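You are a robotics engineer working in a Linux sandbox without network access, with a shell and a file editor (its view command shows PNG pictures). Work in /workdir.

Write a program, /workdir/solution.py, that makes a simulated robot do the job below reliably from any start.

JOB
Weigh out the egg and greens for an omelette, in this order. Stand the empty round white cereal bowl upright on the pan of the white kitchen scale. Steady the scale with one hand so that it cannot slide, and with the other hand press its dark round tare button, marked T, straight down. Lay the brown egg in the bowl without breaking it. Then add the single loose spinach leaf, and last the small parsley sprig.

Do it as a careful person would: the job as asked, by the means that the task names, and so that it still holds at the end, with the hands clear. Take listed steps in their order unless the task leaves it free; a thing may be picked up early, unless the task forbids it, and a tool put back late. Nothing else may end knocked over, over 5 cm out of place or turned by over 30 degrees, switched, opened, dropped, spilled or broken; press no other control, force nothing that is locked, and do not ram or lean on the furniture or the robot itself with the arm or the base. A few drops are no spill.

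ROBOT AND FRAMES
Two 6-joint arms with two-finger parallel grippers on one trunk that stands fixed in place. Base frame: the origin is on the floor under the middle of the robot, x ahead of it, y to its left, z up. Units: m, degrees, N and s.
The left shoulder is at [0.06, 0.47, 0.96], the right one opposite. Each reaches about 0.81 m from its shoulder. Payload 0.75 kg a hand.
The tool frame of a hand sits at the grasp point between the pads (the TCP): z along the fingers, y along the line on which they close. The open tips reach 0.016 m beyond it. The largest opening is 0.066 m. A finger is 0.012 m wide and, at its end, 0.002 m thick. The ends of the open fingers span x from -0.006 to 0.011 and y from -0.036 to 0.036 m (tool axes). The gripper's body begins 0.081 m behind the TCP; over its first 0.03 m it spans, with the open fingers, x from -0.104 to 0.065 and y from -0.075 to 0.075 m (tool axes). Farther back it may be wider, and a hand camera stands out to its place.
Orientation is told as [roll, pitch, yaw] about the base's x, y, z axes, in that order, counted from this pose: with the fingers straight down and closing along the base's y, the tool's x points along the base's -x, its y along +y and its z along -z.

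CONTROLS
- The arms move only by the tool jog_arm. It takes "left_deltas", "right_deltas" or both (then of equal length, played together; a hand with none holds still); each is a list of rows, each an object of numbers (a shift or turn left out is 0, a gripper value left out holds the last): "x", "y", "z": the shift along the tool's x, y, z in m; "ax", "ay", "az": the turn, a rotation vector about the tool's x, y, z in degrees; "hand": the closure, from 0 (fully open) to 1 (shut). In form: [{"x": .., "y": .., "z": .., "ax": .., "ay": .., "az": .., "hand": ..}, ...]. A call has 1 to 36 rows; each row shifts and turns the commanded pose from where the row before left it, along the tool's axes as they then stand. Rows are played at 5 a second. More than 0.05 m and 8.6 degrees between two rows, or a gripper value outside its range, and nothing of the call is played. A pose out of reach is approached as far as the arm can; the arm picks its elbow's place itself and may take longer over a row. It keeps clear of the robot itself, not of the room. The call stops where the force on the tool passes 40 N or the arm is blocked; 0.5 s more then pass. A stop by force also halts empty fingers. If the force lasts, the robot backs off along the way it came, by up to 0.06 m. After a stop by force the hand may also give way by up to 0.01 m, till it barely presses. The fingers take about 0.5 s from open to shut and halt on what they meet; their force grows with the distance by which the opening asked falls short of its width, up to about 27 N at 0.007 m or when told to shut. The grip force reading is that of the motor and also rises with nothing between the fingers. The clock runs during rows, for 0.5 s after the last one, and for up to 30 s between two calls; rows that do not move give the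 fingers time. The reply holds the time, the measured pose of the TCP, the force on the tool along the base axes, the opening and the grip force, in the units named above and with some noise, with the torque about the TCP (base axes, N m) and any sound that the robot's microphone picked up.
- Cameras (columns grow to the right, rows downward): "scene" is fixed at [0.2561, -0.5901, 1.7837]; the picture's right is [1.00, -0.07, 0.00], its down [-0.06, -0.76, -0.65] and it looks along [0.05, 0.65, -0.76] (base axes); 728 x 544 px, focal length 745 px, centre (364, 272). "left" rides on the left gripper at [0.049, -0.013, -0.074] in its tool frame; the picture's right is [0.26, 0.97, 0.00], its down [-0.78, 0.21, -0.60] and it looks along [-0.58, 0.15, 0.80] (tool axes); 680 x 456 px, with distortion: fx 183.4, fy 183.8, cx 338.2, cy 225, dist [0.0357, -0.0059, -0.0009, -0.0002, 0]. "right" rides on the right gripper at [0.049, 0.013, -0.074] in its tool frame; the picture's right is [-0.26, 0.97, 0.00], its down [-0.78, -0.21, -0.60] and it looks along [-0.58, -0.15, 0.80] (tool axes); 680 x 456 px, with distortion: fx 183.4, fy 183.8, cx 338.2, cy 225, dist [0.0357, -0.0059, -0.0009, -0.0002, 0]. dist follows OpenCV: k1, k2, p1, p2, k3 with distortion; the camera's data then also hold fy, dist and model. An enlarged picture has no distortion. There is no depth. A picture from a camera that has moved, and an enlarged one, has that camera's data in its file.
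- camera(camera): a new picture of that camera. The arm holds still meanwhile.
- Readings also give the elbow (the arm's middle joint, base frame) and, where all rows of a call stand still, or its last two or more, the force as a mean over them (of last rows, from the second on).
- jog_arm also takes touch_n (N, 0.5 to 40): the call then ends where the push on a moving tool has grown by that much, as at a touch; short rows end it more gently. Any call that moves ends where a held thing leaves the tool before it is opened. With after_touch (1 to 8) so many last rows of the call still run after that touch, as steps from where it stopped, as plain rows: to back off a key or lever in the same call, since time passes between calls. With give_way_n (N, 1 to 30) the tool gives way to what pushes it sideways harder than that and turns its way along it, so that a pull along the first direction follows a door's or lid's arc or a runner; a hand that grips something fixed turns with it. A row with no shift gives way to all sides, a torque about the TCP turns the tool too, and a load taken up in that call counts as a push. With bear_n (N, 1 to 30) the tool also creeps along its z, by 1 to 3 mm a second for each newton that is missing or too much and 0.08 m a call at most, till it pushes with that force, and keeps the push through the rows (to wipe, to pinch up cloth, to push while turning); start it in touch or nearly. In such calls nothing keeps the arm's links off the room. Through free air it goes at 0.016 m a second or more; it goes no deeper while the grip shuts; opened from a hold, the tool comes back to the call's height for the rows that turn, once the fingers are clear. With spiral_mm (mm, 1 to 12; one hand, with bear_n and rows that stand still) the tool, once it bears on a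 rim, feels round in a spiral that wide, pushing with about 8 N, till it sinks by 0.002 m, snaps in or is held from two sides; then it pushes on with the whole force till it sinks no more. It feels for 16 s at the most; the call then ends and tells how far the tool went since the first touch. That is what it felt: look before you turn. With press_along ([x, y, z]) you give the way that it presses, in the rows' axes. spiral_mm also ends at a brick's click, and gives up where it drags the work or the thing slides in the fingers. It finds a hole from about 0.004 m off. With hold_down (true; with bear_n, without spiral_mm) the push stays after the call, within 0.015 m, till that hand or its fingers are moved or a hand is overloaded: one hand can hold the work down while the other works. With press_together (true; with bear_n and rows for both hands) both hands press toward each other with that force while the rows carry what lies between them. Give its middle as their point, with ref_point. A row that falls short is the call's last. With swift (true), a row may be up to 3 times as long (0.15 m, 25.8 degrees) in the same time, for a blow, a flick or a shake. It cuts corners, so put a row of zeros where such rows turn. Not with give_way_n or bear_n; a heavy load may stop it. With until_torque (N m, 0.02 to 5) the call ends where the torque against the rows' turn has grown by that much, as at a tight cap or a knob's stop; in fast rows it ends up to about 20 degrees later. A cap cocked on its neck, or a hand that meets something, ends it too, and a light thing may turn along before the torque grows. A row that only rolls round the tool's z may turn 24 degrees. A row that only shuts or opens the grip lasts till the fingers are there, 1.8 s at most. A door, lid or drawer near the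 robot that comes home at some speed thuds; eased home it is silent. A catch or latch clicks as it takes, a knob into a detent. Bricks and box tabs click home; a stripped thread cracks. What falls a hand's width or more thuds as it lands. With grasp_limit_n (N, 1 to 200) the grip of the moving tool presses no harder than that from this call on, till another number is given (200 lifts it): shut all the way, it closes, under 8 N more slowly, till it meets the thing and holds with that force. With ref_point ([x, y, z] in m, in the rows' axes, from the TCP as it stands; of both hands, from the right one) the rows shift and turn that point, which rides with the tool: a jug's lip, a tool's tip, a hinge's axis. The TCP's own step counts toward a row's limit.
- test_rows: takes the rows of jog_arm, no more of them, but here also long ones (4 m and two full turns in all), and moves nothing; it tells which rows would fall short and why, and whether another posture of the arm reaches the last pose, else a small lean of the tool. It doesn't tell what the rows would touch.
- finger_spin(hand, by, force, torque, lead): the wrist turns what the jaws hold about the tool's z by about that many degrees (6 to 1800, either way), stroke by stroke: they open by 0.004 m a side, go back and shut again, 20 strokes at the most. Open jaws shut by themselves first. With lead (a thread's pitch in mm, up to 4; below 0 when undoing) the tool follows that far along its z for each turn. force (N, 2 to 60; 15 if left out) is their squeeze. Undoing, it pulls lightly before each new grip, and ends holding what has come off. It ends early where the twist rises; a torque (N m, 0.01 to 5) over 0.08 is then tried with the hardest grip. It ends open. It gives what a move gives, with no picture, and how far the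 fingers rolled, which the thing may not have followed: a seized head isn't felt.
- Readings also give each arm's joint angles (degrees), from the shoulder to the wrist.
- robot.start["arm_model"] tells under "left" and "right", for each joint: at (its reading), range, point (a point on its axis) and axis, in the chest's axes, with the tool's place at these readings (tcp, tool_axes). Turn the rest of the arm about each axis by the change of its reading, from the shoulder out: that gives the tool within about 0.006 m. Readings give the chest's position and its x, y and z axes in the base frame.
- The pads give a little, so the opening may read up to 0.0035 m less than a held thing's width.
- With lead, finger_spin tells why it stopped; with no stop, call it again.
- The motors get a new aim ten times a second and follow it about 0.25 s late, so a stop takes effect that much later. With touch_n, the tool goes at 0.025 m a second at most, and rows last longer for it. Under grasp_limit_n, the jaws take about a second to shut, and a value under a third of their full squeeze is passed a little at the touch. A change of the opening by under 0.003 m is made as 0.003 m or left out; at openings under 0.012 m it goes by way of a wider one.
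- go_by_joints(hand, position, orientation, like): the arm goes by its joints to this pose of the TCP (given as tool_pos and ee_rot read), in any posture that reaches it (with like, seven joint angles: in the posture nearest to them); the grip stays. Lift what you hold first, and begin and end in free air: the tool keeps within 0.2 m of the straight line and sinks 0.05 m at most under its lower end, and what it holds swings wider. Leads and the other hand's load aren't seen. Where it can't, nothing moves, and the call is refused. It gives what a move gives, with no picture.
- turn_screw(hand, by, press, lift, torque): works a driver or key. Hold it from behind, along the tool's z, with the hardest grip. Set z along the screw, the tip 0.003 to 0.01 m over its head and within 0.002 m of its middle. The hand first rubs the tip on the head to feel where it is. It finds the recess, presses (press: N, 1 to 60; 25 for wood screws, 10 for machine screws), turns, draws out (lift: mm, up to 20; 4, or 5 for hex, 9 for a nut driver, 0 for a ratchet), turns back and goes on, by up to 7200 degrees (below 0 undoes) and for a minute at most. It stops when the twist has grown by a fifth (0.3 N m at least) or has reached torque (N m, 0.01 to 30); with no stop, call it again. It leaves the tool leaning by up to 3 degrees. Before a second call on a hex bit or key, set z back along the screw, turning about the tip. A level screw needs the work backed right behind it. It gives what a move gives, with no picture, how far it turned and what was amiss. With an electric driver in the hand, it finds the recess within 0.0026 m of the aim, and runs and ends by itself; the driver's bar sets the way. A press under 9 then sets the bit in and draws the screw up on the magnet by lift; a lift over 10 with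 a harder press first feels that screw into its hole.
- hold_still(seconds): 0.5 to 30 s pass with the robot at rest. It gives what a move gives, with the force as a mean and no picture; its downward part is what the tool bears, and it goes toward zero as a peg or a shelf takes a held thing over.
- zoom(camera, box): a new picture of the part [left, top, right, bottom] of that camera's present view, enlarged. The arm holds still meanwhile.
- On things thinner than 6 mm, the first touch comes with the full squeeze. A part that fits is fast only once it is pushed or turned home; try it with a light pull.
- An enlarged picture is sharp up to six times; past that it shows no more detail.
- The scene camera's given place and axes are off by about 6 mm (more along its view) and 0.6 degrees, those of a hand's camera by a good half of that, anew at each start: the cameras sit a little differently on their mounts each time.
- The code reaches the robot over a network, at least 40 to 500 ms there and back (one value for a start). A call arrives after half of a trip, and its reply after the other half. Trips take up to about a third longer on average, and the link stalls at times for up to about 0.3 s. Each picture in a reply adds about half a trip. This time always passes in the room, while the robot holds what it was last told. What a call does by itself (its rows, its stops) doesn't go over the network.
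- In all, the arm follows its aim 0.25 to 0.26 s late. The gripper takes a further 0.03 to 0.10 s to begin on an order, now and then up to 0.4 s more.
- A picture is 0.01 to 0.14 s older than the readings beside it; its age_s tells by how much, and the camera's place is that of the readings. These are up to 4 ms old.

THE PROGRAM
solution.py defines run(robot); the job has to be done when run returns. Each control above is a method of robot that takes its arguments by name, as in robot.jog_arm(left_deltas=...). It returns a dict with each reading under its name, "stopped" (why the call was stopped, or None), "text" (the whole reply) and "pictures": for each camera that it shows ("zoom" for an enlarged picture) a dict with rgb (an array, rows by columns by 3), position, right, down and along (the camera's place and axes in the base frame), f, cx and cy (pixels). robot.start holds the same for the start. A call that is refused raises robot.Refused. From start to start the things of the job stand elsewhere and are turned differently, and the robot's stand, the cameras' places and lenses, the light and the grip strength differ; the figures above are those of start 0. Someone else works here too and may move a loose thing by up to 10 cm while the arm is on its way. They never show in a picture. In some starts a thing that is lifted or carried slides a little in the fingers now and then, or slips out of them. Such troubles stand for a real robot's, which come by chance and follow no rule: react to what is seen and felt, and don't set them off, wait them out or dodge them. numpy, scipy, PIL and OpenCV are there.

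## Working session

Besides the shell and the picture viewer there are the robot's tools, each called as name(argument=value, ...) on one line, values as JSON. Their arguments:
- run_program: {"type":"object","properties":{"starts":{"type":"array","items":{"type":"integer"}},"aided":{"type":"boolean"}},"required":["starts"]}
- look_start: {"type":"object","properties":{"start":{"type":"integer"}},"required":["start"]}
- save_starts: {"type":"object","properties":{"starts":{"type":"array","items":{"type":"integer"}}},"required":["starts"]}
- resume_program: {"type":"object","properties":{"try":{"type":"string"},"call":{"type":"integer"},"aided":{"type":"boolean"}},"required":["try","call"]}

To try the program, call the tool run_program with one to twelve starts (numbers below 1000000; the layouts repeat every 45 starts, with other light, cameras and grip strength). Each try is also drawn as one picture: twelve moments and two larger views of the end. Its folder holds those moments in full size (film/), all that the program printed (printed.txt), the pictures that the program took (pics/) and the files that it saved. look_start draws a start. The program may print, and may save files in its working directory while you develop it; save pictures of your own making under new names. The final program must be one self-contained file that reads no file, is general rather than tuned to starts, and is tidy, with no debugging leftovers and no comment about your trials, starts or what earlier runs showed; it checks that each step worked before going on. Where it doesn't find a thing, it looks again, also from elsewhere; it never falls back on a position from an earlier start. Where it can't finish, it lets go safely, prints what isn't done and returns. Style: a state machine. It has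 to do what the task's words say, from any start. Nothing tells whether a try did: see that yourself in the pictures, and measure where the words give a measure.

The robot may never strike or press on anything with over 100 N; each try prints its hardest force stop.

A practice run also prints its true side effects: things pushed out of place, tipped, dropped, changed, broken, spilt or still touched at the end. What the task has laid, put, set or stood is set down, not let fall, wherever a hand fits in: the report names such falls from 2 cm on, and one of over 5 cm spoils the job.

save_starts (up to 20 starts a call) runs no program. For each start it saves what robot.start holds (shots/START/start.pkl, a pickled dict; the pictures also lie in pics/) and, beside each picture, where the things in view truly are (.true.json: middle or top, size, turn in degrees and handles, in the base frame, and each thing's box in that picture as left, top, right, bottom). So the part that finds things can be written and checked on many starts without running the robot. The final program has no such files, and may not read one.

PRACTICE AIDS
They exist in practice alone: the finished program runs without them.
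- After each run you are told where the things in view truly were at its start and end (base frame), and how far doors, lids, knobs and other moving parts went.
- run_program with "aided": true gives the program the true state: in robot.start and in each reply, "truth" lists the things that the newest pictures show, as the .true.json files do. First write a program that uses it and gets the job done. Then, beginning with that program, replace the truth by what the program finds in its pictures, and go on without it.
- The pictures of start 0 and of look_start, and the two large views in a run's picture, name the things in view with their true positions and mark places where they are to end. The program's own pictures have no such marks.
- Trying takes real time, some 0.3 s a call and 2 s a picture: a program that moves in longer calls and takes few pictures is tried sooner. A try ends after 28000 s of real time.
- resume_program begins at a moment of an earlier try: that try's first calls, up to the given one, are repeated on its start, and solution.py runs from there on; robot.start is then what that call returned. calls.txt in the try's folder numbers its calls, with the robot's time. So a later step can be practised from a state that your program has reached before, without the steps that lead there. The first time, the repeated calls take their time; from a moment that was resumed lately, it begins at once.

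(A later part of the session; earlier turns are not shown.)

```bash
cd /workdir && ls && wc -l src/*.py && cat build.py
```

```text
build.py
dev
log.txt
pics
runs
shots
solution.py
src
start0
  150 src/00_head.py
   46 src/05_dev.py
  489 src/10_vision.py
  321 src/20_arm.py
  381 src/30_plan.py
  531 src/40_job.py
 1918 total
import glob,sys,re
final='final' in sys.argv
extra=[a for a in sys.argv[1:] if a.endswith('.py')]
parts=[]
for f in sorted(glob.glob('/workdir/src/*.py'))+extra:
    if final and 'dev' in f.split('/')[-1]: continue
    t=open(f).read()
    if final: t=''.join(l for l in t.splitlines(True) if not l.lstrip().startswith('trace('))
    parts.append(t.rstrip('\n')+'\n')
open('/workdir/solution.py','w').write('\n\n'.join(parts))
compile(open('/workdir/solution.py').read(),'solution.py','exec')
print('built',sum(p.count('\n') for p in parts),'lines')
```

```bash
cd /workdir && cat src/00_head.py src/05_dev.py
```

```text
"""Weigh out an egg, a spinach leaf and a parsley sprig in a tared bowl.

The scene camera finds the things. Each arm is calibrated against the scale with its own camera,
which then guides every grasp. A state machine works through the steps and checks each of them.
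Lengths are in metres and angles in radians unless a name says otherwise.
"""
from dataclasses import dataclass, replace
from enum import Enum, auto
from functools import lru_cache
from itertools import chain, product

import cv2
import numpy as np
from scipy import ndimage
from scipy.optimize import least_squares
from scipy.spatial import ConvexHull
from scipy.spatial.distance import cdist
from scipy.spatial.transform import Rotation

# ---------------------------------------------------------------- the things

COUNTER = 0.900
WORK_AREA = np.array([[0.17, -0.52], [0.74, 0.56]])

SCALE_TOP = COUNTER + 0.018
SCALE_HALF = np.array([0.110, 0.085])
SCALE_SLAB = 0.0058
# Places on the scale's face: u runs from its middle toward the display, v toward the button's side.
PAN = np.array([-0.018, 0.0])
PAN_HALF = np.array([0.070, 0.073])
BUTTON = np.array([0.0865, 0.055])
BUTTON_RADIUS = 0.009
BUTTON_TOP = SCALE_TOP + 0.003
DISPLAY = np.array([0.087, 0.0])
DISPLAY_HALF = np.array([0.012, 0.030])

BOWL_HEIGHT = 0.068
RIM_RADIUS = 0.074
FOOT_RADIUS = 0.030
BOWL_FLOOR = 0.008
# The middle of the bowl's wall as radius and height above the foot, from the floor to the rim.
BOWL_WALL = np.array([[0.0, 0.0045], [0.030, 0.0045], [0.039, 0.010], [0.050, 0.019], [0.060, 0.0295],
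                      [0.066, 0.040], [0.070, 0.052], [0.073, 0.065]])
WALL_HALF = 0.0035


@dataclass(frozen=True)
class Food:
    name: str
    middle: float        # height of its middle over what it lies on
    half_height: float
    area: float          # as seen from above
    bite: float          # how far the fingertips reach past its middle
    squeeze: float       # N
    turn_cost: float     # of gripping it a radian off square
    lean_cost: float     # of the fingers leaning by a radian
    tilt_cost: float     # of one fingertip standing a radian higher than the other
    grips: tuple         # where along its longer side it may be taken


EGG = Food("egg", 0.020, 0.021, 0.00178, 0.012, 8.0, 1.6, 4.0, 12.0, (0.0,))
SPINACH = Food("spinach leaf", 0.005, 0.004, 0.00165, 0.003, 2.5, 12.0, 45.0, 200.0, (0.0,))
PARSLEY = Food("parsley sprig", 0.019, 0.015, 0.00190, 0.013, 4.5, 4.0, 4.0, 15.0,
               (-0.024, -0.016, -0.008, 0.0, 0.008, 0.016, 0.024))
FOODS = (EGG, SPINACH, PARSLEY)

# ---------------------------------------------------------------- the robot

SHOULDERS = {"left": np.array([0.06, 0.47, 0.96]), "right": np.array([0.06, -0.47, 0.96])}
SHOULDER, ELBOW, PITCH = 1, 2, 4
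UPPER_ARM = np.array([0.06, 0.0, 0.30])
FOREARM = 0.30
HAND = 0.20
TIP = 0.016
TIP_MIDDLE = 0.0025
TIP_HALF_WIDTH = 0.006
FULL_OPENING = 0.066
FULL_SQUEEZE = 200.0
CAMERA = np.array([0.049, 0.0, -0.074])
FINGERS_DOWN = np.diag([-1.0, 1.0, -1.0])

# ---------------------------------------------------------------- geometry

UP = np.array([0.0, 0.0, 1.0])


def rot_x(angle):
    c, s = np.cos(angle), np.sin(angle)
    return np.array([[1.0, 0.0, 0.0], [0.0, c, -s], [0.0, s, c]])


def rot_y(angle):
    c, s = np.cos(angle), np.sin(angle)
    return np.array([[c, 0.0, s], [0.0, 1.0, 0.0], [-s, 0.0, c]])


def rot_z(angle):
    c, s = np.cos(angle), np.sin(angle)
    return np.array([[c, -s, 0.0], [s, c, 0.0], [0.0, 0.0, 1.0]])


def turn(vector):
    return Rotation.from_rotvec(vector).as_matrix()


def turn_of(matrix):
    return Rotation.from_matrix(matrix).as_rotvec()


def heading(angle):
    return np.stack([np.cos(angle), np.sin(angle)], -1)


def bearing(vector):
    return np.arctan2(vector[1], vector[0])


def wrap(angle):
    return (angle + np.pi) % (2 * np.pi) - np.pi


def at(xy, z):
    """The point or points xy at height z."""
    xy = np.asarray(xy, float)[..., :2]
    return np.concatenate([xy, np.broadcast_to(z, xy.shape[:-1])[..., None]], -1)


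def norm(vector):
    return np.linalg.norm(vector, axis=-1)


def degrees(low, high, step):
    """Angles from low to high degrees, in radians."""
    return np.radians(np.arange(low, high + step / 2, step))


def rings(*radii, count=8):
    """The origin and points on circles about it."""
    spokes = heading(np.arange(count) * 2 * np.pi / count)
    return np.vstack([np.zeros((1, 2))] + [radius * spokes for radius in radii])


def closure(opening):
    return float(np.clip(1 - opening / FULL_OPENING, 0, 1))


class Setback(Exception):
    """A step did not go as planned."""


import pickle as _pickle
np.set_printoptions(suppress=True, linewidth=220, precision=4)
_LOG = []
TRACE_FILE = "log.txt"
def trace(*items):
    def show(v):
        if isinstance(v, (float, np.floating)): return "%.4f" % v
        return str(v)
    line = " ".join(show(v) for v in items)
    if TRACE_FILE is None: print(line)
    elif TRACE_FILE:
        with open(TRACE_FILE, "a") as f: f.write(line + "\n")


_COUNT = [0]
def dev_keep(view):
    _COUNT[0] += 1
    name = "v%03d" % _COUNT[0]
    if TRACE_FILE:
        cv2.imwrite(name + ".jpg", view.rgb[..., ::-1], [cv2.IMWRITE_JPEG_QUALITY, 95])
        _pickle.dump({k: v for k, v in vars(view).items() if k != "rgb"}, open(name + ".pkl", "wb"))
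    return name
_WATCH = [None]
_LAST = {}
def dev_note(arm, reply):
    out = ""
    for t in reply.get("truth", []):
        if t["name"] not in ("cereal bowl", "kitchen scale", "egg", "spinach leaf", "parsley sprig"): continue
        c = np.array(t.get("centre", [0, 0, 0]))
        if t["name"] == _WATCH[0]:
            out = "| %s tilt %s" % (t["centre"], t["tilt"]) + out
        if t["name"] not in _LAST: _LAST[t["name"]] = c
        if norm(c - _LAST[t["name"]]) > 0.004:
            if t["name"] != _WATCH[0] or norm(arm.pose.point - c) > 0.11:
                out += " MOVED %s %s->%s" % (t["name"], _LAST[t["name"]].tolist(), c.tolist())
            _LAST[t["name"]] = c
    other = "left" if arm.side == "right" else "right"
    if reply[other + "_tool_pos"][2] < 0.96: out += " other z %.4f Fz %.1f" % (reply[other + "_tool_pos"][2], reply[other + "_wrist_force"][2])
    return out
def dev_watch(name):
    _WATCH[0] = name
    return name
def dev_say(c):
    if c.arm is None: return "none %.1f" % c.cost
    z = c.pose.axes[:, 2]; q = np.degrees(c.arm.joints_for(c.pose))
    return "%s cost %.1f lean %.0f L %.3f roll %.0f at %s open %.3f %s" % (c.arm.side, c.cost, np.degrees(np.arccos(min(1, -z[2]))), norm(c.pose.point - HAND * z - c.arm.shoulder), q[5], c.pose.point, c.opening, "RELAY" if isinstance(c.detail, Sighting) else c.detail if not isinstance(c.detail, Choice) else "")
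```

```bash
cd /workdir && cat src/10_vision.py
```

```text
# ---------------------------------------------------------------- pictures

def blur(image, sigma):
    return cv2.GaussianBlur(image, (0, 0), sigma)


def disc(radius):
    size = 2 * max(1, int(round(radius))) + 1
    return cv2.getStructuringElement(cv2.MORPH_ELLIPSE, (size, size))


def morph(mask, operation, radius):
    return cv2.morphologyEx(mask.astype(np.uint8), operation, disc(radius)) > 0


def sample(image, pixels, outside=0.0):
    return ndimage.map_coordinates(image, [pixels[..., 1], pixels[..., 0]], order=1, cval=outside)


class View:
    """A picture together with its camera."""

    def __init__(self, picture):
        self.rgb = picture["rgb"]
        self.position = np.array(picture["position"], float)
        u, _, vt = np.linalg.svd([picture["right"], picture["down"], picture["along"]])
        self.axes = u @ vt
        self.focal = np.array([picture["f"], picture.get("fy", picture["f"])], float)
        self.middle = np.array([picture["cx"], picture["cy"]], float)
        self.distortion = np.array(picture.get("dist", np.zeros(5)), float)
        self.size = np.array(self.rgb.shape[1::-1])

    def project(self, points):
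        local = (np.asarray(points) - self.position) @ self.axes.T
        depth = np.maximum(local[..., 2], 1e-4)
        x, y = local[..., 0] / depth, local[..., 1] / depth
        k1, k2, p1, p2, k3 = self.distortion
        r2 = np.minimum(x * x + y * y, 6.0)
        gain = 1 + r2 * (k1 + r2 * (k2 + r2 * k3))
        bent = [x * gain + 2 * p1 * x * y + p2 * (r2 + 2 * x * x),
                y * gain + p1 * (r2 + 2 * y * y) + 2 * p2 * x * y]
        return np.stack(bent, -1) * self.focal + self.middle

    def shows(self, points, margin=0):
        pixels = self.project(points)
        return np.all((pixels >= margin) & (pixels <= self.size - 1 - margin), -1)

    def box(self, points):
        """The part of the picture that holds the points, or None if that is next to nothing."""
        pixels = np.clip(self.project(points), 0, self.size)
        low, high = pixels.min(0), pixels.max(0)
        return [float(v) for v in (*low, *high)] if np.all(high - low > 24) else None

    def slide(self, point, z):
        """Where the line of sight through the point reaches height z."""
        ray = point - self.position
        return self.position + ray * (z - self.position[2]) / ray[2]


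class Plan:
    """A view redrawn from above on the level plane at height z, with the counter's white as 1."""

    def __init__(self, view, area, z, step=0.001):
        self.view, self.z, self.step = view, z, step
        self.origin = np.array(area[0], float)
        xs, ys = (np.arange(area[0][i], area[1][i], step) for i in (0, 1))
        self.xy = np.stack(np.meshgrid(xs, ys), -1)
        pixels = view.project(at(self.xy, z))
        self.seen = np.all((pixels >= 1) & (pixels <= view.size - 2), -1)
        pixels = np.clip(pixels, -1, view.size).astype(np.float32)
        rgb = view.rgb.astype(np.float32)
        middle = at(np.mean(area, 0), z)
        pixels_per_step = view.focal[0] * step / norm(middle - view.position)
        if pixels_per_step > 1.3:
            rgb = blur(rgb, 0.4 * pixels_per_step)
        rgb = cv2.remap(rgb, pixels[..., 0], pixels[..., 1], cv2.INTER_LINEAR,
                        borderMode=cv2.BORDER_REPLICATE)
        self.rgb = rgb / self._white(rgb)
        red, green, blue = np.moveaxis(blur(self.rgb, 0.0006 / step), -1, 0)
        self.light = self.rgb.mean(-1)
        self.value = np.maximum(red, green)
        self.colour = (self.value - blue) / (self.value + 0.08) * self.seen
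        self.greenness = (green - red) / (self.value + 0.08)
        self.hidden = ~self.seen | self._robot()

    def _white(self, rgb):
        pixels = rgb[::3, ::3][self.seen[::3, ::3]]
        pixels = pixels[(pixels.min(1) > 0.7 * pixels.max(1)) & (pixels.max(1) > 90)]
        if len(pixels) < 30:
            return np.full(3, 200.0, np.float32)
        light = pixels.mean(1)
        low, high = np.percentile(light, [55, 90])
        return pixels[(light >= low) & (light <= high)].mean(0)

    def _robot(self):
        dark = (self.value < 0.45) & (self.colour < 0.15) & self.seen
        labels, count = ndimage.label(dark)
        large = np.bincount(labels.ravel(), minlength=count + 1) * self.step ** 2 > 0.0007
        large[labels[morph(~self.seen, cv2.MORPH_DILATE, 1)]] = True
        large[0] = False
        return morph(large[labels], cv2.MORPH_DILATE, 0.002 / self.step)

    def pick(self, image, xy, outside=0.0):
        return sample(image.astype(np.float32), (np.asarray(xy) - self.origin) / self.step, outside)


def around(xy, reach):
    return np.array([xy[:2] - reach, xy[:2] + reach])


# ---------------------------------------------------------------- finding the food

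@dataclass
class Sighting:
    xy: np.ndarray
    angle: float        # direction of its longer side
    length: float
    width: float
    whole: bool         # nothing hides a part of it
    outline: np.ndarray  # points that it covers, stalk included
    balls: np.ndarray    # middles and radii of balls that fill it
    floor: float         # height of what it lies on

    def moved(self, xy, angle, floor):
        """The same thing turned by the angle and laid elsewhere."""
        spin = rot_z(angle)[:2, :2].T
        balls = np.c_[(self.balls[:, :2] - self.xy) @ spin + xy, self.balls[:, 2:] + [floor - self.floor, 0.0]]
        return replace(self, xy=xy, angle=self.angle + angle, outline=(self.outline - self.xy) @ spin + xy,
                       balls=balls, floor=floor)


def fill_with_balls(plan, mask, thickest):
    depth = ndimage.distance_transform_edt(mask)[mask] * plan.step
    points, balls = plan.xy[mask], []
    while len(points) and len(balls) < 24:
        k = np.argmax(depth)
        radius = np.clip(depth[k], 0.003, thickest)
        balls.append([*points[k], plan.z, radius])
        left = norm(points - points[k]) > radius + 0.005
        points, depth = points[left], depth[left]
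    return np.array(balls)


def food_mask(plan, food):
    coloured = plan.colour > 0.19
    if food is EGG:
        return ndimage.binary_fill_holes(coloured & (plan.greenness < -0.03) & (plan.greenness > -0.36))
    green = (plan.colour > 0.24) & (plan.greenness > -0.01) & (plan.value > 0.1)
    core = morph(green, cv2.MORPH_ERODE, 0.002 / plan.step).astype(np.float32)
    # In light and in shade, spinach is a yellower green than parsley.
    red_share, green_share = (blur(core * plan.rgb[..., k], 0.004 / plan.step) for k in (0, 1))
    spinach = (green_share > 0.005) & (red_share > 0.79 * green_share)
    return green & (spinach if food is SPINACH else ~spinach)


def find_food(view, food, area, floor=COUNTER, step=0.001):
    """The best match for the food within the area, taken to lie at height floor, or None."""
    plan = Plan(view, area, floor + food.middle, step)
    mask = food_mask(plan, food)
    solid = morph(morph(mask, cv2.MORPH_CLOSE, 0.0015 / step), cv2.MORPH_OPEN, 0.004 / step)
    groups, count = ndimage.label(morph(solid, cv2.MORPH_DILATE, (0.006 if food is PARSLEY else 0.001) / step))
    best, least = None, np.inf
    for label in range(1, count + 1):
        blob = solid & (groups == label)
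        body = plan.xy[blob]
        xy = body.mean(0)
        # Seen at a slant, the thing's height stretches its outline along the line of sight.
        slant = (xy - view.position[:2]) / (view.position[2] - plan.z)
        stretch = food.half_height ** 2 / 4 * np.outer(slant, slant)
        spread = np.cov(body.T)
        variances, directions = np.linalg.eigh(spread - stretch)
        width, length = 4 * np.sqrt(np.maximum(variances, 1e-6))
        expected = food.area * np.sqrt(1 + np.pi * food.half_height ** 2 / food.area * (slant @ slant))
        share = len(body) * step ** 2 / expected
        if not 0.25 < share < 1.9 or length > (0.115 if food is PARSLEY else 0.085):
            continue
        near = morph(blob, cv2.MORPH_DILATE, 0.003 / step)
        rim = morph(blob, cv2.MORPH_DILATE, 0.012 / step) & ~morph(blob, cv2.MORPH_DILATE, 0.005 / step)
        edge = np.ones_like(blob)
        edge[1:-1, 1:-1] = plan.hidden[1:-1, 1:-1]
        cut = np.count_nonzero(near & edge) * step ** 2 > 2e-5
        misfit = abs(np.log(share)) + 3 * np.mean(mask[rim]) + 0.2 * cut
        if misfit < min(least, 1.7):
            parts, _ = ndimage.label(morph(mask, cv2.MORPH_DILATE, 0.002 / step))
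            outline = blob | mask & np.isin(parts, parts[blob & mask])
            best, least = Sighting(xy, bearing(directions[:, 1]), length, width, share > 0.6 and not cut,
                                   plan.xy[outline], fill_with_balls(plan, outline, food.half_height), floor), misfit
    return best


# ---------------------------------------------------------------- finding the bowl

def rim_strength(plan, centres, radii):
    """How much the circles with these centres and radii look like the bright rim."""
    spokes = heading(np.linspace(0, 2 * np.pi, 120, endpoint=False))
    light = blur(np.log(plan.light + 0.05), 0.0007 / plan.step)
    covered = morph(plan.hidden | (plan.colour > 0.2), cv2.MORPH_DILATE, 0.003 / plan.step)
    circles = centres[:, None] + radii[:, None, None] * spokes
    inner, top, outer = (plan.pick(light, circles + offset * spokes) for offset in (-0.004, 0.0, 0.004))
    seen = plan.pick(covered, circles, 1.0) < 0.5
    ridge = 0.6 * np.tanh((top - inner) / 0.035) + 0.4 * np.tanh((top - outer) / 0.035)
    return (ridge * seen).sum(1) / np.maximum(seen.sum(1), 70)


def find_bowl(view, area, floor=COUNTER):
    """The middle of the upright bowl within the area and the strength of the match, or None."""
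    z, step = floor + BOWL_HEIGHT, 0.0015
    plan = Plan(view, [area[0] - 0.085, area[1] + 0.085], z, step)
    light = np.log(plan.light + 0.05)
    fine = blur(light, 0.8) - blur(light, 3.0)
    slope = cv2.Sobel(fine, cv2.CV_32F, 1, 0) + 1j * cv2.Sobel(fine, cv2.CV_32F, 0, 1)
    size = np.abs(slope) + 1e-6
    weight = size / (size + 0.04) * ~morph(plan.hidden | (plan.colour > 0.2), cv2.MORPH_DILATE, 2)
    offsets = np.arange(-54, 55) * step
    spoke = offsets[None, :] + 1j * offsets[:, None] + 1e-9
    inner, outer = (np.exp(-0.5 * ((np.abs(spoke) - r) / 0.0013) ** 2)
                    for r in (RIM_RADIUS - 0.002, RIM_RADIUS + 0.002))
    votes = 0.0
    for power, ring in ((1, inner - 0.5 * outer), (2, 0.5 * (inner + outer))):
        field, kernel = weight * (slope / size) ** power, ring * (spoke / np.abs(spoke)) ** power
        for part in (np.real, np.imag):
            votes = votes + cv2.filter2D(part(field).astype(np.float32), -1, part(kernel).astype(np.float32),
                                         borderType=cv2.BORDER_CONSTANT)
    votes[np.any((plan.xy < area[0]) | (plan.xy > area[1]), -1)] = 0
    peaks = (votes == ndimage.maximum_filter(votes, 15)) & (votes > 0.6 * votes.max()) & (votes > 0)
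    # From close by, a small error in the camera's height changes the rim's apparent size.
    shifts = np.arange(-0.004, 0.0041, 0.0008)
    fits = np.array(list(product(shifts, shifts, RIM_RADIUS + np.arange(-0.0045, 0.005, 0.0015))))
    best = None
    for xy in plan.xy[peaks][np.argsort(-votes[peaks])[:3]]:
        strengths = rim_strength(Plan(view, around(xy, 0.095), z, 0.0007), xy + fits[:, :2], fits[:, 2])
        if best is None or strengths.max() > best[1]:
            best = xy + fits[np.argmax(strengths), :2], strengths.max()
    return best


def behind_bowl(eye, points, bowl):
    """Which of the points the bowl may hide from the eye."""
    rays = points - eye
    return np.any([norm((eye + rays * (bowl[2] + height - eye[2]) / rays[:, 2:] - bowl)[:, :2]) < radius
                   for height, radius in ((BOWL_HEIGHT, 0.083), (0.03, 0.072))], 0)


# ---------------------------------------------------------------- finding the scale

@dataclass
class Scale:
    xy: np.ndarray
    angle: float

    def place(self, uv):
        return self.xy + np.asarray(uv) @ rot_z(self.angle)[:2, :2].T

    def local(self, xy):
        return (np.asarray(xy)[..., :2] - self.xy) @ rot_z(self.angle)[:2, :2]

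    def corners(self, margin=0.0):
        return at(self.place((SCALE_HALF + margin) * [[1, 1], [1, -1], [-1, -1], [-1, 1]]), SCALE_TOP)


def box_edges(middle, half, corner, spacing):
    """Points along a rectangle's straight sides, and the outward directions there."""
    points, normals = [], []
    for axis in (0, 1):
        reach = half[1 - axis] - corner
        for side in (-1, 1):
            normal = side * np.eye(2)[axis]
            for along in np.linspace(-reach, reach, int(2 * reach / spacing) + 1):
                points.append(middle + normal * half + along * np.eye(2)[1 - axis])
                normals.append(normal)
    return np.array(points), np.array(normals)


def scale_edges():
    """The scale's edges about the middle of its face: points, outward directions and kinds."""
    spokes = heading(np.linspace(0, 2 * np.pi, 20, endpoint=False))
    parts = {"outline": box_edges(np.zeros(2), SCALE_HALF, 0.022, 0.006),
             "display": box_edges(DISPLAY, DISPLAY_HALF, 0.003, 0.0035),
             "button": (BUTTON + BUTTON_RADIUS * spokes, spokes)}
    kinds = np.concatenate([[kind] * len(points) for kind, (points, _) in parts.items()])
    points, normals = (at(np.vstack([part[i] for part in parts.values()]), 0.0) for i in (0, 1))
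    return points, normals, kinds


class ScaleFit:
    """Fits the scale's edges to a view. A pose is the middle of its face and a rotation vector."""

    POINTS, NORMALS, KINDS = scale_edges()

    def __init__(self, view, angle, bowl=None):
        self.view, self.base, self.bowl = view, rot_z(angle), bowl
        rgb = np.log(view.rgb.astype(np.float32) + 8)
        self.light = blur(rgb.mean(-1), 0.9)
        self.green = blur(rgb[..., 1] - rgb[..., 0], 1.2)
        white = np.percentile(self.light, 90)
        dark = morph(self.light < white - 0.8, cv2.MORPH_OPEN, 2)
        labels, _ = ndimage.label(dark)
        border = np.concatenate([labels[0], labels[-1], labels[:, 0], labels[:, -1]])
        coloured = blur(rgb[..., :2].max(-1) - rgb[..., 2], 1.2) > 0.4
        self.covered = morph(np.isin(labels, border[border > 0]) | coloured, cv2.MORPH_DILATE, 4).astype(np.float32)

    def edges(self, pose):
        axes = turn(pose[3:]) @ self.base
        points, normals = self.POINTS @ axes.T + pose[:3], self.NORMALS @ axes.T
        facing = np.sum((self.view.position - points) * normals, -1) > 0
        rise = np.where(self.KINDS == "button", np.where(facing, 0.0, BUTTON_TOP - SCALE_TOP),
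                        np.where((self.KINDS == "outline") & facing, -SCALE_SLAB, 0.0))
        return points + rise[:, None] * axes[:, 2], normals

    def search(self, pose, reach):
        """For each edge point its pixel and direction, how far off the likeliest edge is and its strength."""
        points, normals = self.edges(pose)
        pixels = self.view.project(points)
        along = self.view.project(points + 0.001 * np.cross(UP, normals)) - pixels
        across = along[:, ::-1] * [1, -1] / (norm(along)[:, None] + 1e-9)
        across *= np.sign(np.sum((self.view.project(points + 0.001 * normals) - pixels) * across, -1))[:, None]
        offsets = np.arange(-reach - 1, reach + 1.1, 0.5)
        line = pixels[:, None] + offsets[None, :, None] * across[:, None]
        light, green = (v[:, 4:] - v[:, :-4] for v in (sample(self.light, line), sample(self.green, line)))
        kinds = self.KINDS[:, None]
        strength = np.where(kinds == "outline", -0.6 * light - 2 * green,
                            np.where(kinds == "display", 0.3 * np.clip(light, -0.3, 0.1) - 2 * green, 0.4 * light))
        offsets = offsets[2:-2]
        best = np.argmax(strength * np.exp(-0.3 * (offsets / reach) ** 2), 1)
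        clear = sample(self.covered, line, 1.0).max(1) < 0.5
        if self.bowl is not None:
            clear &= ~behind_bowl(self.view.position, points, self.bowl)
        return pixels, across, offsets[best], strength[np.arange(len(best)), best] * clear

    def score(self, pose, reach=0.001):
        """The share of the edges that are found within reach of where the pose puts them."""
        return np.mean(np.clip(self.search(pose, self.in_pixels(pose, reach))[3] / 0.04, 0, 1))

    def in_pixels(self, pose, length):
        depth = max((pose[:3] - self.view.position) @ self.view.axes[2], 0.05)
        return max(1.5, round(2 * length * self.view.focal[0] / depth) / 2)

    def refine(self, pose, slack, reaches):
        """The fitted pose and its covariance. slack tells how far each of its numbers may stray; 0 pins it."""
        basis = np.diag(slack)[:, slack > 0]
        values = np.zeros(basis.shape[1])
        for length in reaches:
            reach = self.in_pixels(pose, length)
            pixels, across, offset, strength = self.search(pose + basis @ values, reach)
            weight = np.clip(strength / 0.03, 0, 1) * (strength > 0.008)
            target = pixels + across * offset[:, None]

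            def residuals(v):
                miss = np.sum((self.view.project(self.edges(pose + basis @ v)[0]) - target) * across, -1)
                return np.concatenate([miss * weight, 0.5 * v])

            result = least_squares(residuals, values, loss="cauchy", f_scale=reach / 3, max_nfev=8)
            values = result.x
        # Neighbouring edge points err together, so each counts as known to a few pixels only.
        information = result.jac.T @ result.jac / 2.5 ** 2 + 0.01 * np.eye(len(values))
        return pose + basis @ values, basis @ np.linalg.inv(information) @ basis.T


def dark_spots(plan):
    """How dark the plan is against its surroundings, and the button-like spots in it, best first."""
    white = blur(cv2.morphologyEx(blur(plan.light, 1.0), cv2.MORPH_CLOSE, disc(18)), 4.0)
    dark = (np.clip(1 - plan.light / (white + 1e-3), 0, 1) * (plan.colour < 0.2) * ~plan.hidden).astype(np.float32)
    radius = norm(np.stack(np.meshgrid(*[np.arange(-17, 18)] * 2), -1))
    spot, ring = radius < 8, (radius > 13) & (radius < 17)
    match = cv2.filter2D(dark, -1, (spot / spot.sum() - 1.5 * ring / ring.sum()).astype(np.float32))
    peaks = (match == ndimage.maximum_filter(match, 21)) & (match > 0.2)
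    return dark, sorted(zip(plan.xy[peaks], match[peaks]), key=lambda pair: -pair[1])


def guesses_by_button(plan):
    """Poses of the scale that a dark round button with a display beside it suggests, best first."""
    dark, spots = dark_spots(plan)
    edge, outward = box_edges(DISPLAY - BUTTON, DISPLAY_HALF, 0.005, 0.005)
    tint = np.clip(plan.greenness, -0.2, 0.2) * (plan.colour < 0.2) * 3 + np.minimum(dark, 0.25)
    angles = np.radians(np.arange(0, 360, 2.0))
    turns = np.stack([rot_z(a)[:2, :2].T for a in angles])
    guesses = []
    for xy, match in spots:
        inside, outside = (plan.pick(tint, xy + (edge + d * outward) @ turns) for d in (-0.004, 0.005))
        contrast = np.clip(inside - outside, -0.3, 0.3).mean(1)
        k = np.argmax(contrast)
        if contrast[k] > 0.06:
            guesses.append((contrast[k] + 0.3 * match, Scale(xy - BUTTON @ turns[k], angles[k])))
    return [scale for _, scale in sorted(guesses, key=lambda guess: -guess[0])[:3]]


def guesses_by_display(plan):
    """Poses of the scale that a pale green patch of the display's size suggests."""
    glass = (plan.greenness > 0.06) & (plan.colour < 0.24) & ~plan.hidden
    labels, count = ndimage.label(morph(morph(glass, cv2.MORPH_CLOSE, 5), cv2.MORPH_OPEN, 4))
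    for label in range(1, count + 1):
        patch = plan.xy[labels == label]
        if 0.7 < len(patch) * plan.step ** 2 / np.prod(2 * DISPLAY_HALF) < 1.4:
            across = bearing(np.linalg.eigh(np.cov(patch.T))[1][:, 0])
            for angle in (across, across + np.pi):
                yield Scale(patch.mean(0) - rot_z(angle)[:2, :2] @ DISPLAY, angle)


def find_scale(view, area, bowl=None, known=None):
    """The scale, lying flat with its button or display within the area, and the strength of the match; or None."""
    plan = Plan(view, area, SCALE_TOP + 0.001)
    best = None
    for guess in chain([known] if known else [], guesses_by_button(plan), guesses_by_display(plan)):
        fit = ScaleFit(view, guess.angle, bowl)
        pose, _ = fit.refine(np.r_[guess.xy, SCALE_TOP, 0, 0, 0], np.array([0.01, 0.01, 0, 0, 0, 0.1]),
                             (0.008, 0.005, 0.003, 0.0015))
        score = fit.score(pose)
        if best is None or score > best[1]:
            best = Scale(pose[:2], guess.angle + pose[5]), score
    return best


def sight_scale(view, scale, bowl=None):
    """Where the known scale seems to be in a view whose camera may be some degrees off.

    Gives the pose, its covariance and the strength of the match.
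    """
    fit = ScaleFit(view, scale.angle, bowl)
    middle, button = at(scale.xy, SCALE_TOP), at(scale.place(BUTTON), SCALE_TOP + 0.001)
    starts = [np.r_[middle, 0, 0, 0]]
    for xy, _ in dark_spots(Plan(view, around(button, 0.11), button[2]))[1][:3]:
        expected, seen = (ray / norm(ray) for ray in (button - view.position, at(xy, button[2]) - view.position))
        swings = [turn(seen * roll) @ turn(np.cross(expected, seen)) for roll in np.radians(np.arange(-10, 11, 2))]
        poses = [np.r_[view.position + swing @ (middle - view.position), turn_of(swing)] for swing in swings]
        starts += sorted(poses, key=lambda pose: -fit.score(pose, 0.004))[:2]
    slack = np.array([0.015, 0.015, 0.015, 0.05, 0.05, 0.05])
    fits = [fit.refine(start, slack, (0.008, 0.005, 0.003, 0.002, 0.0015)) for start in starts]
    return max(((pose, covariance, fit.score(pose)) for pose, covariance in fits), key=lambda result: result[2])


def find_button(view, scale):
    """The tare button near where it is expected, or None."""
    expected = scale.place(BUTTON)
    plan = Plan(view, around(expected, 0.05), BUTTON_TOP - 0.001)
    dark, spots = dark_spots(plan)
    for xy, _ in spots:
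        if norm(xy - expected) < 0.025:
            blob = morph(dark > 0.4, cv2.MORPH_CLOSE, 4) & (norm(plan.xy - xy) < 1.5 * BUTTON_RADIUS)
            if 0.7 < blob.sum() * plan.step ** 2 / (np.pi * BUTTON_RADIUS ** 2) < 1.5:
                return plan.xy[blob].mean(0)
    return None


def text_length(view, scale):
    """How far the text on the scale's display runs, or None if the whole display is not in view."""
    step = 0.0005
    us, vs = (np.arange(-half, half, step) for half in DISPLAY_HALF + 0.009)
    pixels = view.project(at(scale.place(DISPLAY + np.stack(np.meshgrid(us, vs), -1)), SCALE_TOP))
    red, green = (blur(np.log(sample(view.rgb[..., k].astype(np.float32), pixels) + 8), 1.0) for k in (0, 1))
    tint = green - red - np.percentile((green - red)[green > np.percentile(green, 70)], 30)
    labels, count = ndimage.label(morph(tint > 0.06, cv2.MORPH_OPEN, 1))
    if not count:
        return None
    outline = cv2.convexHull(np.argwhere(labels.T == 1 + np.argmax(np.bincount(labels.ravel())[1:])).astype(np.int32))
    glass = cv2.fillConvexPoly(np.zeros(labels.shape, np.uint8), outline, 1) > 0
    share = glass.sum() * step ** 2 / np.prod(2 * DISPLAY_HALF)
    glass = morph(glass, cv2.MORPH_ERODE, 2)
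    ink = glass & (green < np.median(green[glass]) - 0.35) if 0.82 < share < 1.3 else np.zeros_like(glass)
    written = vs[ink.sum(1) > 1]
    trace("text", share, np.ptp(written) if len(written) else None)
    return np.ptp(written) if len(written) else None


def find_mount(view, tcp, axes, opening):
    """How far the hand's camera sits from its given place (tool axes), told by the open fingertips; or None."""
    step = 0.0002
    xs, ys = np.arange(-0.016, 0.028, step), np.arange(0.0, 0.058, step)
    corners = []
    for side in (-1, 1):
        points = at(np.stack(np.meshgrid(xs, side * ys), -1), TIP) @ axes.T + tcp
        value = sample(blur(view.rgb.max(-1).astype(np.float32), 0.6), view.project(points))
        finger_level, back_level = np.percentile(value, [8, 70])
        dark = (value < finger_level + min(0.3 * (back_level - finger_level), 28)).astype(np.uint8)
        labels, count = ndimage.label(cv2.morphologyEx(dark, cv2.MORPH_OPEN, np.ones((9, 9), np.uint8)))
        if back_level < finger_level + 50 or count == 0:
            return None
        rows, columns = np.nonzero(labels == 1 + np.argmax(np.bincount(labels.ravel())[1:]))
        end = rows < rows.min() + 0.004 / step
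        if rows.min() == 0 or columns.max() == len(xs) - 1 or columns.max() - columns[end].max() > 0.001 / step:
            return None
        corners.append([xs[columns[end].max()] + 3 * step, side * (ys[rows.min()] - step)])
    corners = np.array(corners)
    camera = (view.position - tcp) @ axes
    ratio = opening / (corners[1, 1] - corners[0, 1])
    seen = at(corners.mean(0), TIP) - camera
    offset = np.array([TIP_MIDDLE + TIP_HALF_WIDTH, 0.0, TIP]) - ratio * seen - camera
    return offset if abs(corners[0, 0] - corners[1, 0]) < 0.002 and norm(offset) < 0.018 else None
```

```bash
cd /workdir && cat src/20_arm.py
```

```text
# ---------------------------------------------------------------- kinematics

@dataclass
class Pose:
    point: np.ndarray
    axes: np.ndarray

    def shifted(self, vector):
        return Pose(self.point + vector, self.axes)

    def carry(self, local):
        return self.point + np.asarray(local) @ self.axes.T

    def local(self, points):
        return (np.asarray(points) - self.point) @ self.axes

    def toward(self, other, share):
        return Pose(self.point + share * (other.point - self.point),
                    self.axes @ turn(share * turn_of(self.axes.T @ other.axes)))

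    def gap(self, other):
        return norm(other.point - self.point), norm(turn_of(self.axes.T @ other.axes))


def read_pose(reply, side):
    turned = Rotation.from_euler("xyz", reply[f"{side}_ee_rot"], degrees=True).as_matrix()
    return Pose(np.array(reply[f"{side}_tool_pos"]), turned @ FINGERS_DOWN)


def arm_points(side, joints):
    """Elbow, wrist and the tool's pose."""
    waist = rot_z(joints[0])
    elbow = SHOULDERS[side] + waist @ rot_y(joints[SHOULDER]) @ UPPER_ARM
    forearm = waist @ rot_y(joints[SHOULDER] + joints[ELBOW])
    wrist = elbow + FOREARM * forearm[:, 2]
    axes = forearm @ rot_z(joints[3]) @ rot_y(joints[PITCH]) @ rot_z(joints[5])
    return elbow, wrist, Pose(wrist + HAND * axes[:, 2], axes)


def forward(side, joints):
    return arm_points(side, joints)[2]


def inverse(side, pose):
    """Joints with the elbow up; a pose out of reach gives the stretched arm."""
    wrist = pose.point - HAND * pose.axes[:, 2] - SHOULDERS[side]
    upper, kink = norm(UPPER_ARM), np.arctan2(UPPER_ARM[0], UPPER_ARM[2])
    bend = np.arccos(np.clip((wrist @ wrist - upper ** 2 - FOREARM ** 2) / (2 * upper * FOREARM), -1, 1))
    waist = bearing(wrist)
    shoulder = (np.arctan2(norm(wrist[:2]), wrist[2]) - kink
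                - np.arctan2(FOREARM * np.sin(bend), upper + FOREARM * np.cos(bend)))
    rest = (rot_z(waist) @ rot_y(shoulder + bend + kink)).T @ pose.axes
    return np.array([waist, shoulder, bend + kink, np.arctan2(rest[1, 2], rest[0, 2]),
                     np.arccos(np.clip(rest[2, 2], -1, 1)), np.arctan2(rest[2, 1], -rest[2, 0])])


def tool_axes(facing, lean=0.0, lean_toward=None):
    """Fingers down with the camera looking toward the bearing facing, then their tips swung out by lean."""
    toward = facing if lean_toward is None else lean_toward
    return rot_z(toward) @ rot_y(-lean) @ rot_z(facing - toward) @ FINGERS_DOWN


def rows_between(start, goal):
    """Rows for jog_arm that take the command from one pose to the other."""
    distance, angle = start.gap(goal)
    count = int(max(distance / 0.048, angle / np.radians(8.4))) + 1
    poses = [start.toward(goal, share) for share in np.linspace(0, 1, count + 1)]
    steps = [np.r_[a.local(b.point), np.degrees(turn_of(a.axes.T @ b.axes))] for a, b in zip(poses, poses[1:])]
    return [dict(zip(("x", "y", "z", "ax", "ay", "az"), map(float, step))) for step in steps]


# ---------------------------------------------------------------- an arm

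class Arm:
    """Moves one arm in true coordinates: corrects its readings and takes up its joints' friction.

    Things are approached and left by the shoulder alone. At the counter's height that is a
    vertical move, and no other joint has to turn round on the way.
    """

    # How far a command must lead each joint to move it.
    DRAG = np.radians([0.15, 1.0, 0.35, 0.2, 0.25, 0.2])
    JOINT_LOW = np.radians([-150, -85, 25, -150, 15, -168])
    JOINT_HIGH = np.radians([150, 66, 160, 150, 123, 168])
    # With a straighter elbow, the friction of shoulder and elbow together reads like a collision.
    STRETCHED = np.radians(49)

    def __init__(self, robot, side):
        self.robot, self.side, self.shoulder = robot, side, SHOULDERS[side]
        self.mount, self.clicks = None, 0
        self.forget()
        self.drag, self.lead = self.DRAG.copy(), np.zeros(6)
        self.take(robot.start)
        self.home = inverse(side, Pose(self.shoulder + [0.26, 0.0, 0.19], FINGERS_DOWN))

    def take(self, reply):
        self.read = read_pose(reply, self.side)
        self.joints = inverse(self.side, self.read)
        self.opening = reply[f"{self.side}_opening"]
        self.clicks += "click" in str(reply.get("heard", ""))

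    @property
    def pose(self):
        return self.pose_at(self.joints)

    def pose_at(self, joints):
        return forward(self.side, joints + self.offsets).shifted(self.shift)

    def joints_for(self, pose):
        return inverse(self.side, pose.shifted(-self.shift)) - self.offsets

    def reaches(self, pose):
        joints = self.joints_for(pose)
        return bool(np.all((joints > self.JOINT_LOW) & (joints < self.JOINT_HIGH)))

    def outward(self, xy):
        return bearing(xy[:2] - self.shoulder[:2])

    def distance(self, xy):
        return norm(np.asarray(xy)[..., :2] - self.shoulder[:2])

    def raised(self, joints, height):
        return joints - np.eye(6)[SHOULDER] * height / self.distance(self.pose_at(joints).point)

    def over(self, pose, height):
        return self.raised(self.joints_for(pose), height)

    def folded(self, joints):
        """Joint positions that lead from these to an unstretched arm, by the shoulder and then by the elbow."""
        bend = self.STRETCHED - joints[ELBOW]
        if bend < np.radians(1):
            return [joints]
        corner = joints - bend / 2 * (np.eye(6)[SHOULDER] - np.eye(6)[PITCH])
        return [joints, np.minimum(corner, self.JOINT_HIGH), corner + bend * (np.eye(6)[ELBOW] - np.eye(6)[PITCH])]

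    def viewpoint(self, target, distance, lean=0.0, swerve=0.0):
        """Joints with which the camera sees the target from the distance, as steeply as the arm can."""
        toward = self.outward(target) + swerve
        sight = CAMERA + distance * rot_y(np.radians(-7))[:, 2]
        for lean in np.arange(lean, np.radians(62), np.radians(3)):
            axes = tool_axes(toward, lean)
            joints = self.joints_for(Pose(target - axes @ sight, axes))
            if joints[ELBOW] > self.STRETCHED and joints[PITCH] < self.JOINT_HIGH[PITCH]:
                break
        return self.folded(joints)[-1]

    # ---- moving

    def jog(self, rows, **options):
        for first in range(0, len(rows), 36):
            reply = self.robot.jog_arm(**{f"{self.side}_deltas": rows[first:first + 36]}, **options)
            self.take(reply)
            trace("  jog", self.side, reply["time"], len(rows), self.pose.point, "L %.3f" % norm(arm_points(self.side, self.joints)[1] - self.shoulder), "F %.0f" % norm(reply[self.side + "_wrist_force"]), reply[self.side + "_wrist_force"][2], "o", self.opening, reply.get("heard") or "", "STOP " + reply["stopped"][:230] if reply["stopped"] else "", dev_note(self, reply))
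            if reply["stopped"]:
                self.lead = np.zeros(6)
                raise Setback(f"the {self.side} arm was " + reply["stopped"].split(";")[0])

    def follow(self, path, opening=None):
        """Go through the joint positions, one for each row, with the command leading them as needed."""
        joints, rows, before = self.joints, [], np.clip(self.lead / self.drag, -1, 1)
        command = forward(self.side, joints + self.lead)
        for target in np.clip(path, self.JOINT_LOW, self.JOINT_HIGH):
            self.lead = np.clip(self.lead + 4 * (target - joints), -self.drag, self.drag)
            if target[ELBOW] < self.STRETCHED:
                pair = [SHOULDER, ELBOW]
                self.lead[pair] *= np.abs(target - joints)[pair] > 1e-4
            joints, goal = target, forward(self.side, target + self.lead)
            rows += rows_between(command, goal)
            command = goal
        if opening is not None:
            rows[-min(3, len(rows)) if opening > self.opening else 0]["hand"] = closure(opening)
        self.jog(rows)
        if np.max(np.abs(joints - self.joints)) > np.radians(6):
            raise Setback(f"the {self.side} arm did not get where it was sent")
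        # What a joint falls short by after it has turned round tells its drag.
        after = self.lead / self.drag
        lesson = (np.abs(after - before) > 1.9) * after * (joints - self.joints)
        self.drag = np.clip(self.drag + 0.3 * lesson, 0.5 * self.DRAG, 1.8 * self.DRAG)
        self.lead = after * self.drag
        trace("     miss", np.degrees(joints - self.joints).round(2), "drag", np.degrees(self.drag).round(2), after.round(1))

    def paced(self, corners, step):
        """Joint positions for the rows of a way through the corners that begins and ends gently."""
        poses = [self.pose_at(joints) for joints in corners]
        gaps = np.array([a.gap(b) for a, b in zip(poses, poses[1:])])
        rows = np.r_[0.0, np.cumsum(np.max(gaps / [step, np.radians(250 * step)], 1) + 1e-9)]
        shares = np.linspace(0, 1, int(rows[-1]) + 3)[1:]
        shares += 0.4 * (shares ** 2 * (3 - 2 * shares) - shares)
        return list(np.array([np.interp(shares * rows[-1], rows, joint) for joint in np.transpose(corners)]).T)

    def glide(self, joints, step=0.015, opening=None):
        self.follow(self.paced([self.joints, joints], step), opening)

    def rise(self, height, step=0.012):
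        end = self.pose.point[2] + height
        for _ in range(3):
            self.glide(self.raised(self.joints, end - self.pose.point[2]), step)
            if end - self.pose.point[2] < max(0.2 * height, 0.005):
                break

    def descend(self, pose, heights):
        """Come down toward the pose through the heights over it, as long as nothing is in the way."""
        for height in heights:
            self.glide(self.over(pose, height), 0.008)
            if self.pose.point[2] > pose.point[2] + height + 0.009:
                raise Setback("something is in the fingers' way")

    def nudge(self, height):
        """Shift the command by the shoulder alone, however far that takes it from the hand."""
        command = self.joints + self.lead
        goal = self.raised(command, height)
        self.jog(rows_between(forward(self.side, command), forward(self.side, goal)))
        self.lead = goal - self.joints

    @property
    def push(self):
        """How far the command lies under the hand, beyond what friction takes up."""
        return (self.lead - self.drag)[SHOULDER] * self.distance(self.pose.point)

    def lower(self, end, push, stride=0.004):
        """Feel down to the height end; tell whether something holds the hand up against the push."""
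        while self.push < push:
            left = self.pose.point[2] - self.push - end
            if left < 0.0005:
                return False
            self.nudge(-min(stride, left))
        return True

    def set_opening(self, opening):
        self.jog([{"hand": closure(opening)}, {}])

    def grip(self, force):
        self.jog([{"hand": 1.0}, {}], grasp_limit_n=force)
        self.settle()

    def settle(self):
        """Wait for the fingers to come to rest."""
        for _ in range(5):
            opening = self.opening
            self.jog([{}])
            if opening - self.opening < 0.0005:
                break

    def scrape_shut(self, force):
        """Shut fingers whose tips rest on something, easing off them until they slide and at last lift."""
        height, sliding = self.pose.point[2], False
        self.nudge(self.push + 0.6 * self.drag[SHOULDER] * self.distance(self.pose.point))
        self.jog([{"hand": 1.0}], grasp_limit_n=force)
        for _ in range(30):
            opening = self.opening
            if sliding:
                self.jog([{}])
            elif self.pose.point[2] < height + 0.0005:
                self.nudge(0.002)
            else:
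                break
            sliding = opening - self.opening > 0.0005

    # ---- seeing

    def raw_view(self, points):
        """A picture by the hand's camera, enlarged to the points if they are in view."""
        lens, first = View(self.robot.start["pictures"][self.side]), read_pose(self.robot.start, self.side)
        lens.position = self.read.carry(first.local(lens.position))
        lens.axes = lens.axes @ first.axes @ self.read.axes.T
        box = self.corrected(lens).box(points)
        if box is None:
            return View(self.robot.camera(camera=self.side)["pictures"][self.side])
        return View(self.robot.zoom(camera=self.side, box=box)["pictures"]["zoom"])

    def corrected(self, view):
        pose = self.pose
        view.position = pose.carry(self.read.local(view.position) + (0.0 if self.mount is None else self.mount))
        view.axes = view.axes @ self.read.axes @ pose.axes.T
        return view

    def look(self, xy, reach, z=SCALE_TOP):
        view = self.corrected(self.raw_view(at(xy[:2] + reach * heading(degrees(0, 330, 30)), z)))
        trace("  look", self.side, dev_keep(view))
        return view

    # ---- calibration

    def forget(self):
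        self.offsets, self.shift, self.sightings = np.zeros(6), np.zeros(3), []

    def measure_mount(self):
        """Find where the camera sits from how it sees the open fingertips."""
        around_tips = self.pose.carry([[x, y, TIP] for x in (-0.02, 0.03) for y in (-0.06, 0.06)])
        self.mount = find_mount(self.raw_view(around_tips), self.read.point, self.read.axes, self.opening)
        trace("mount", self.side, self.mount)
        if self.mount is not None:
            self.forget()

    def calibrate(self, scale, bowl):
        """Learn the joints' offsets from one more look at the scale."""
        view = self.look(scale.xy, 0.16 if self.sightings else 0.19)
        seen, covariance, score = sight_scale(view, scale, bowl)
        trace("sight", self.side, score, (seen[:3] - np.r_[scale.xy, SCALE_TOP]) * 1000, np.degrees(seen[3:]))
        if score < 0.5:
            return
        pose = self.pose
        floor = np.diag([0.001] * 3 + [np.radians(0.25)] * 3) ** 2
        sightings = self.sightings + [(self.joints, pose.local(seen[:3]), pose.axes.T @ turn(seen[3:]),
                                       at(scale.xy, SCALE_TOP), np.linalg.inv(np.linalg.cholesky(covariance + floor)))]
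        working = inverse(self.side, Pose(self.shoulder + [0.45, 0.0, 0.0], FINGERS_DOWN))

        def residuals(values):
            offsets, shift = values[:6], at(values[6:], 0.0)
            # However far the joints are off, the fingertips mostly are so by millimetres only.
            drift = forward(self.side, working + offsets).point - forward(self.side, working).point
            misses = [offsets / np.radians(4), shift[:2] / 0.012, drift / 0.012]
            for joints, point, axes, middle, weight in sightings:
                hand = forward(self.side, joints + offsets).shifted(shift)
                misses.append(weight @ np.r_[hand.carry(point) - middle, turn_of(hand.axes @ axes)])
            return np.concatenate(misses)

        result = least_squares(residuals, np.r_[self.offsets, self.shift[:2]], x_scale=0.01)
        trace("calibrate", self.side, 2 * result.cost, np.degrees(result.x[:6]).round(1), result.x[6:] * 1000)
        if 2 * result.cost < 30 + 15 * len(sightings):
            self.offsets, self.shift, self.sightings = result.x[:6], at(result.x[6:], 0.0), sightings
```

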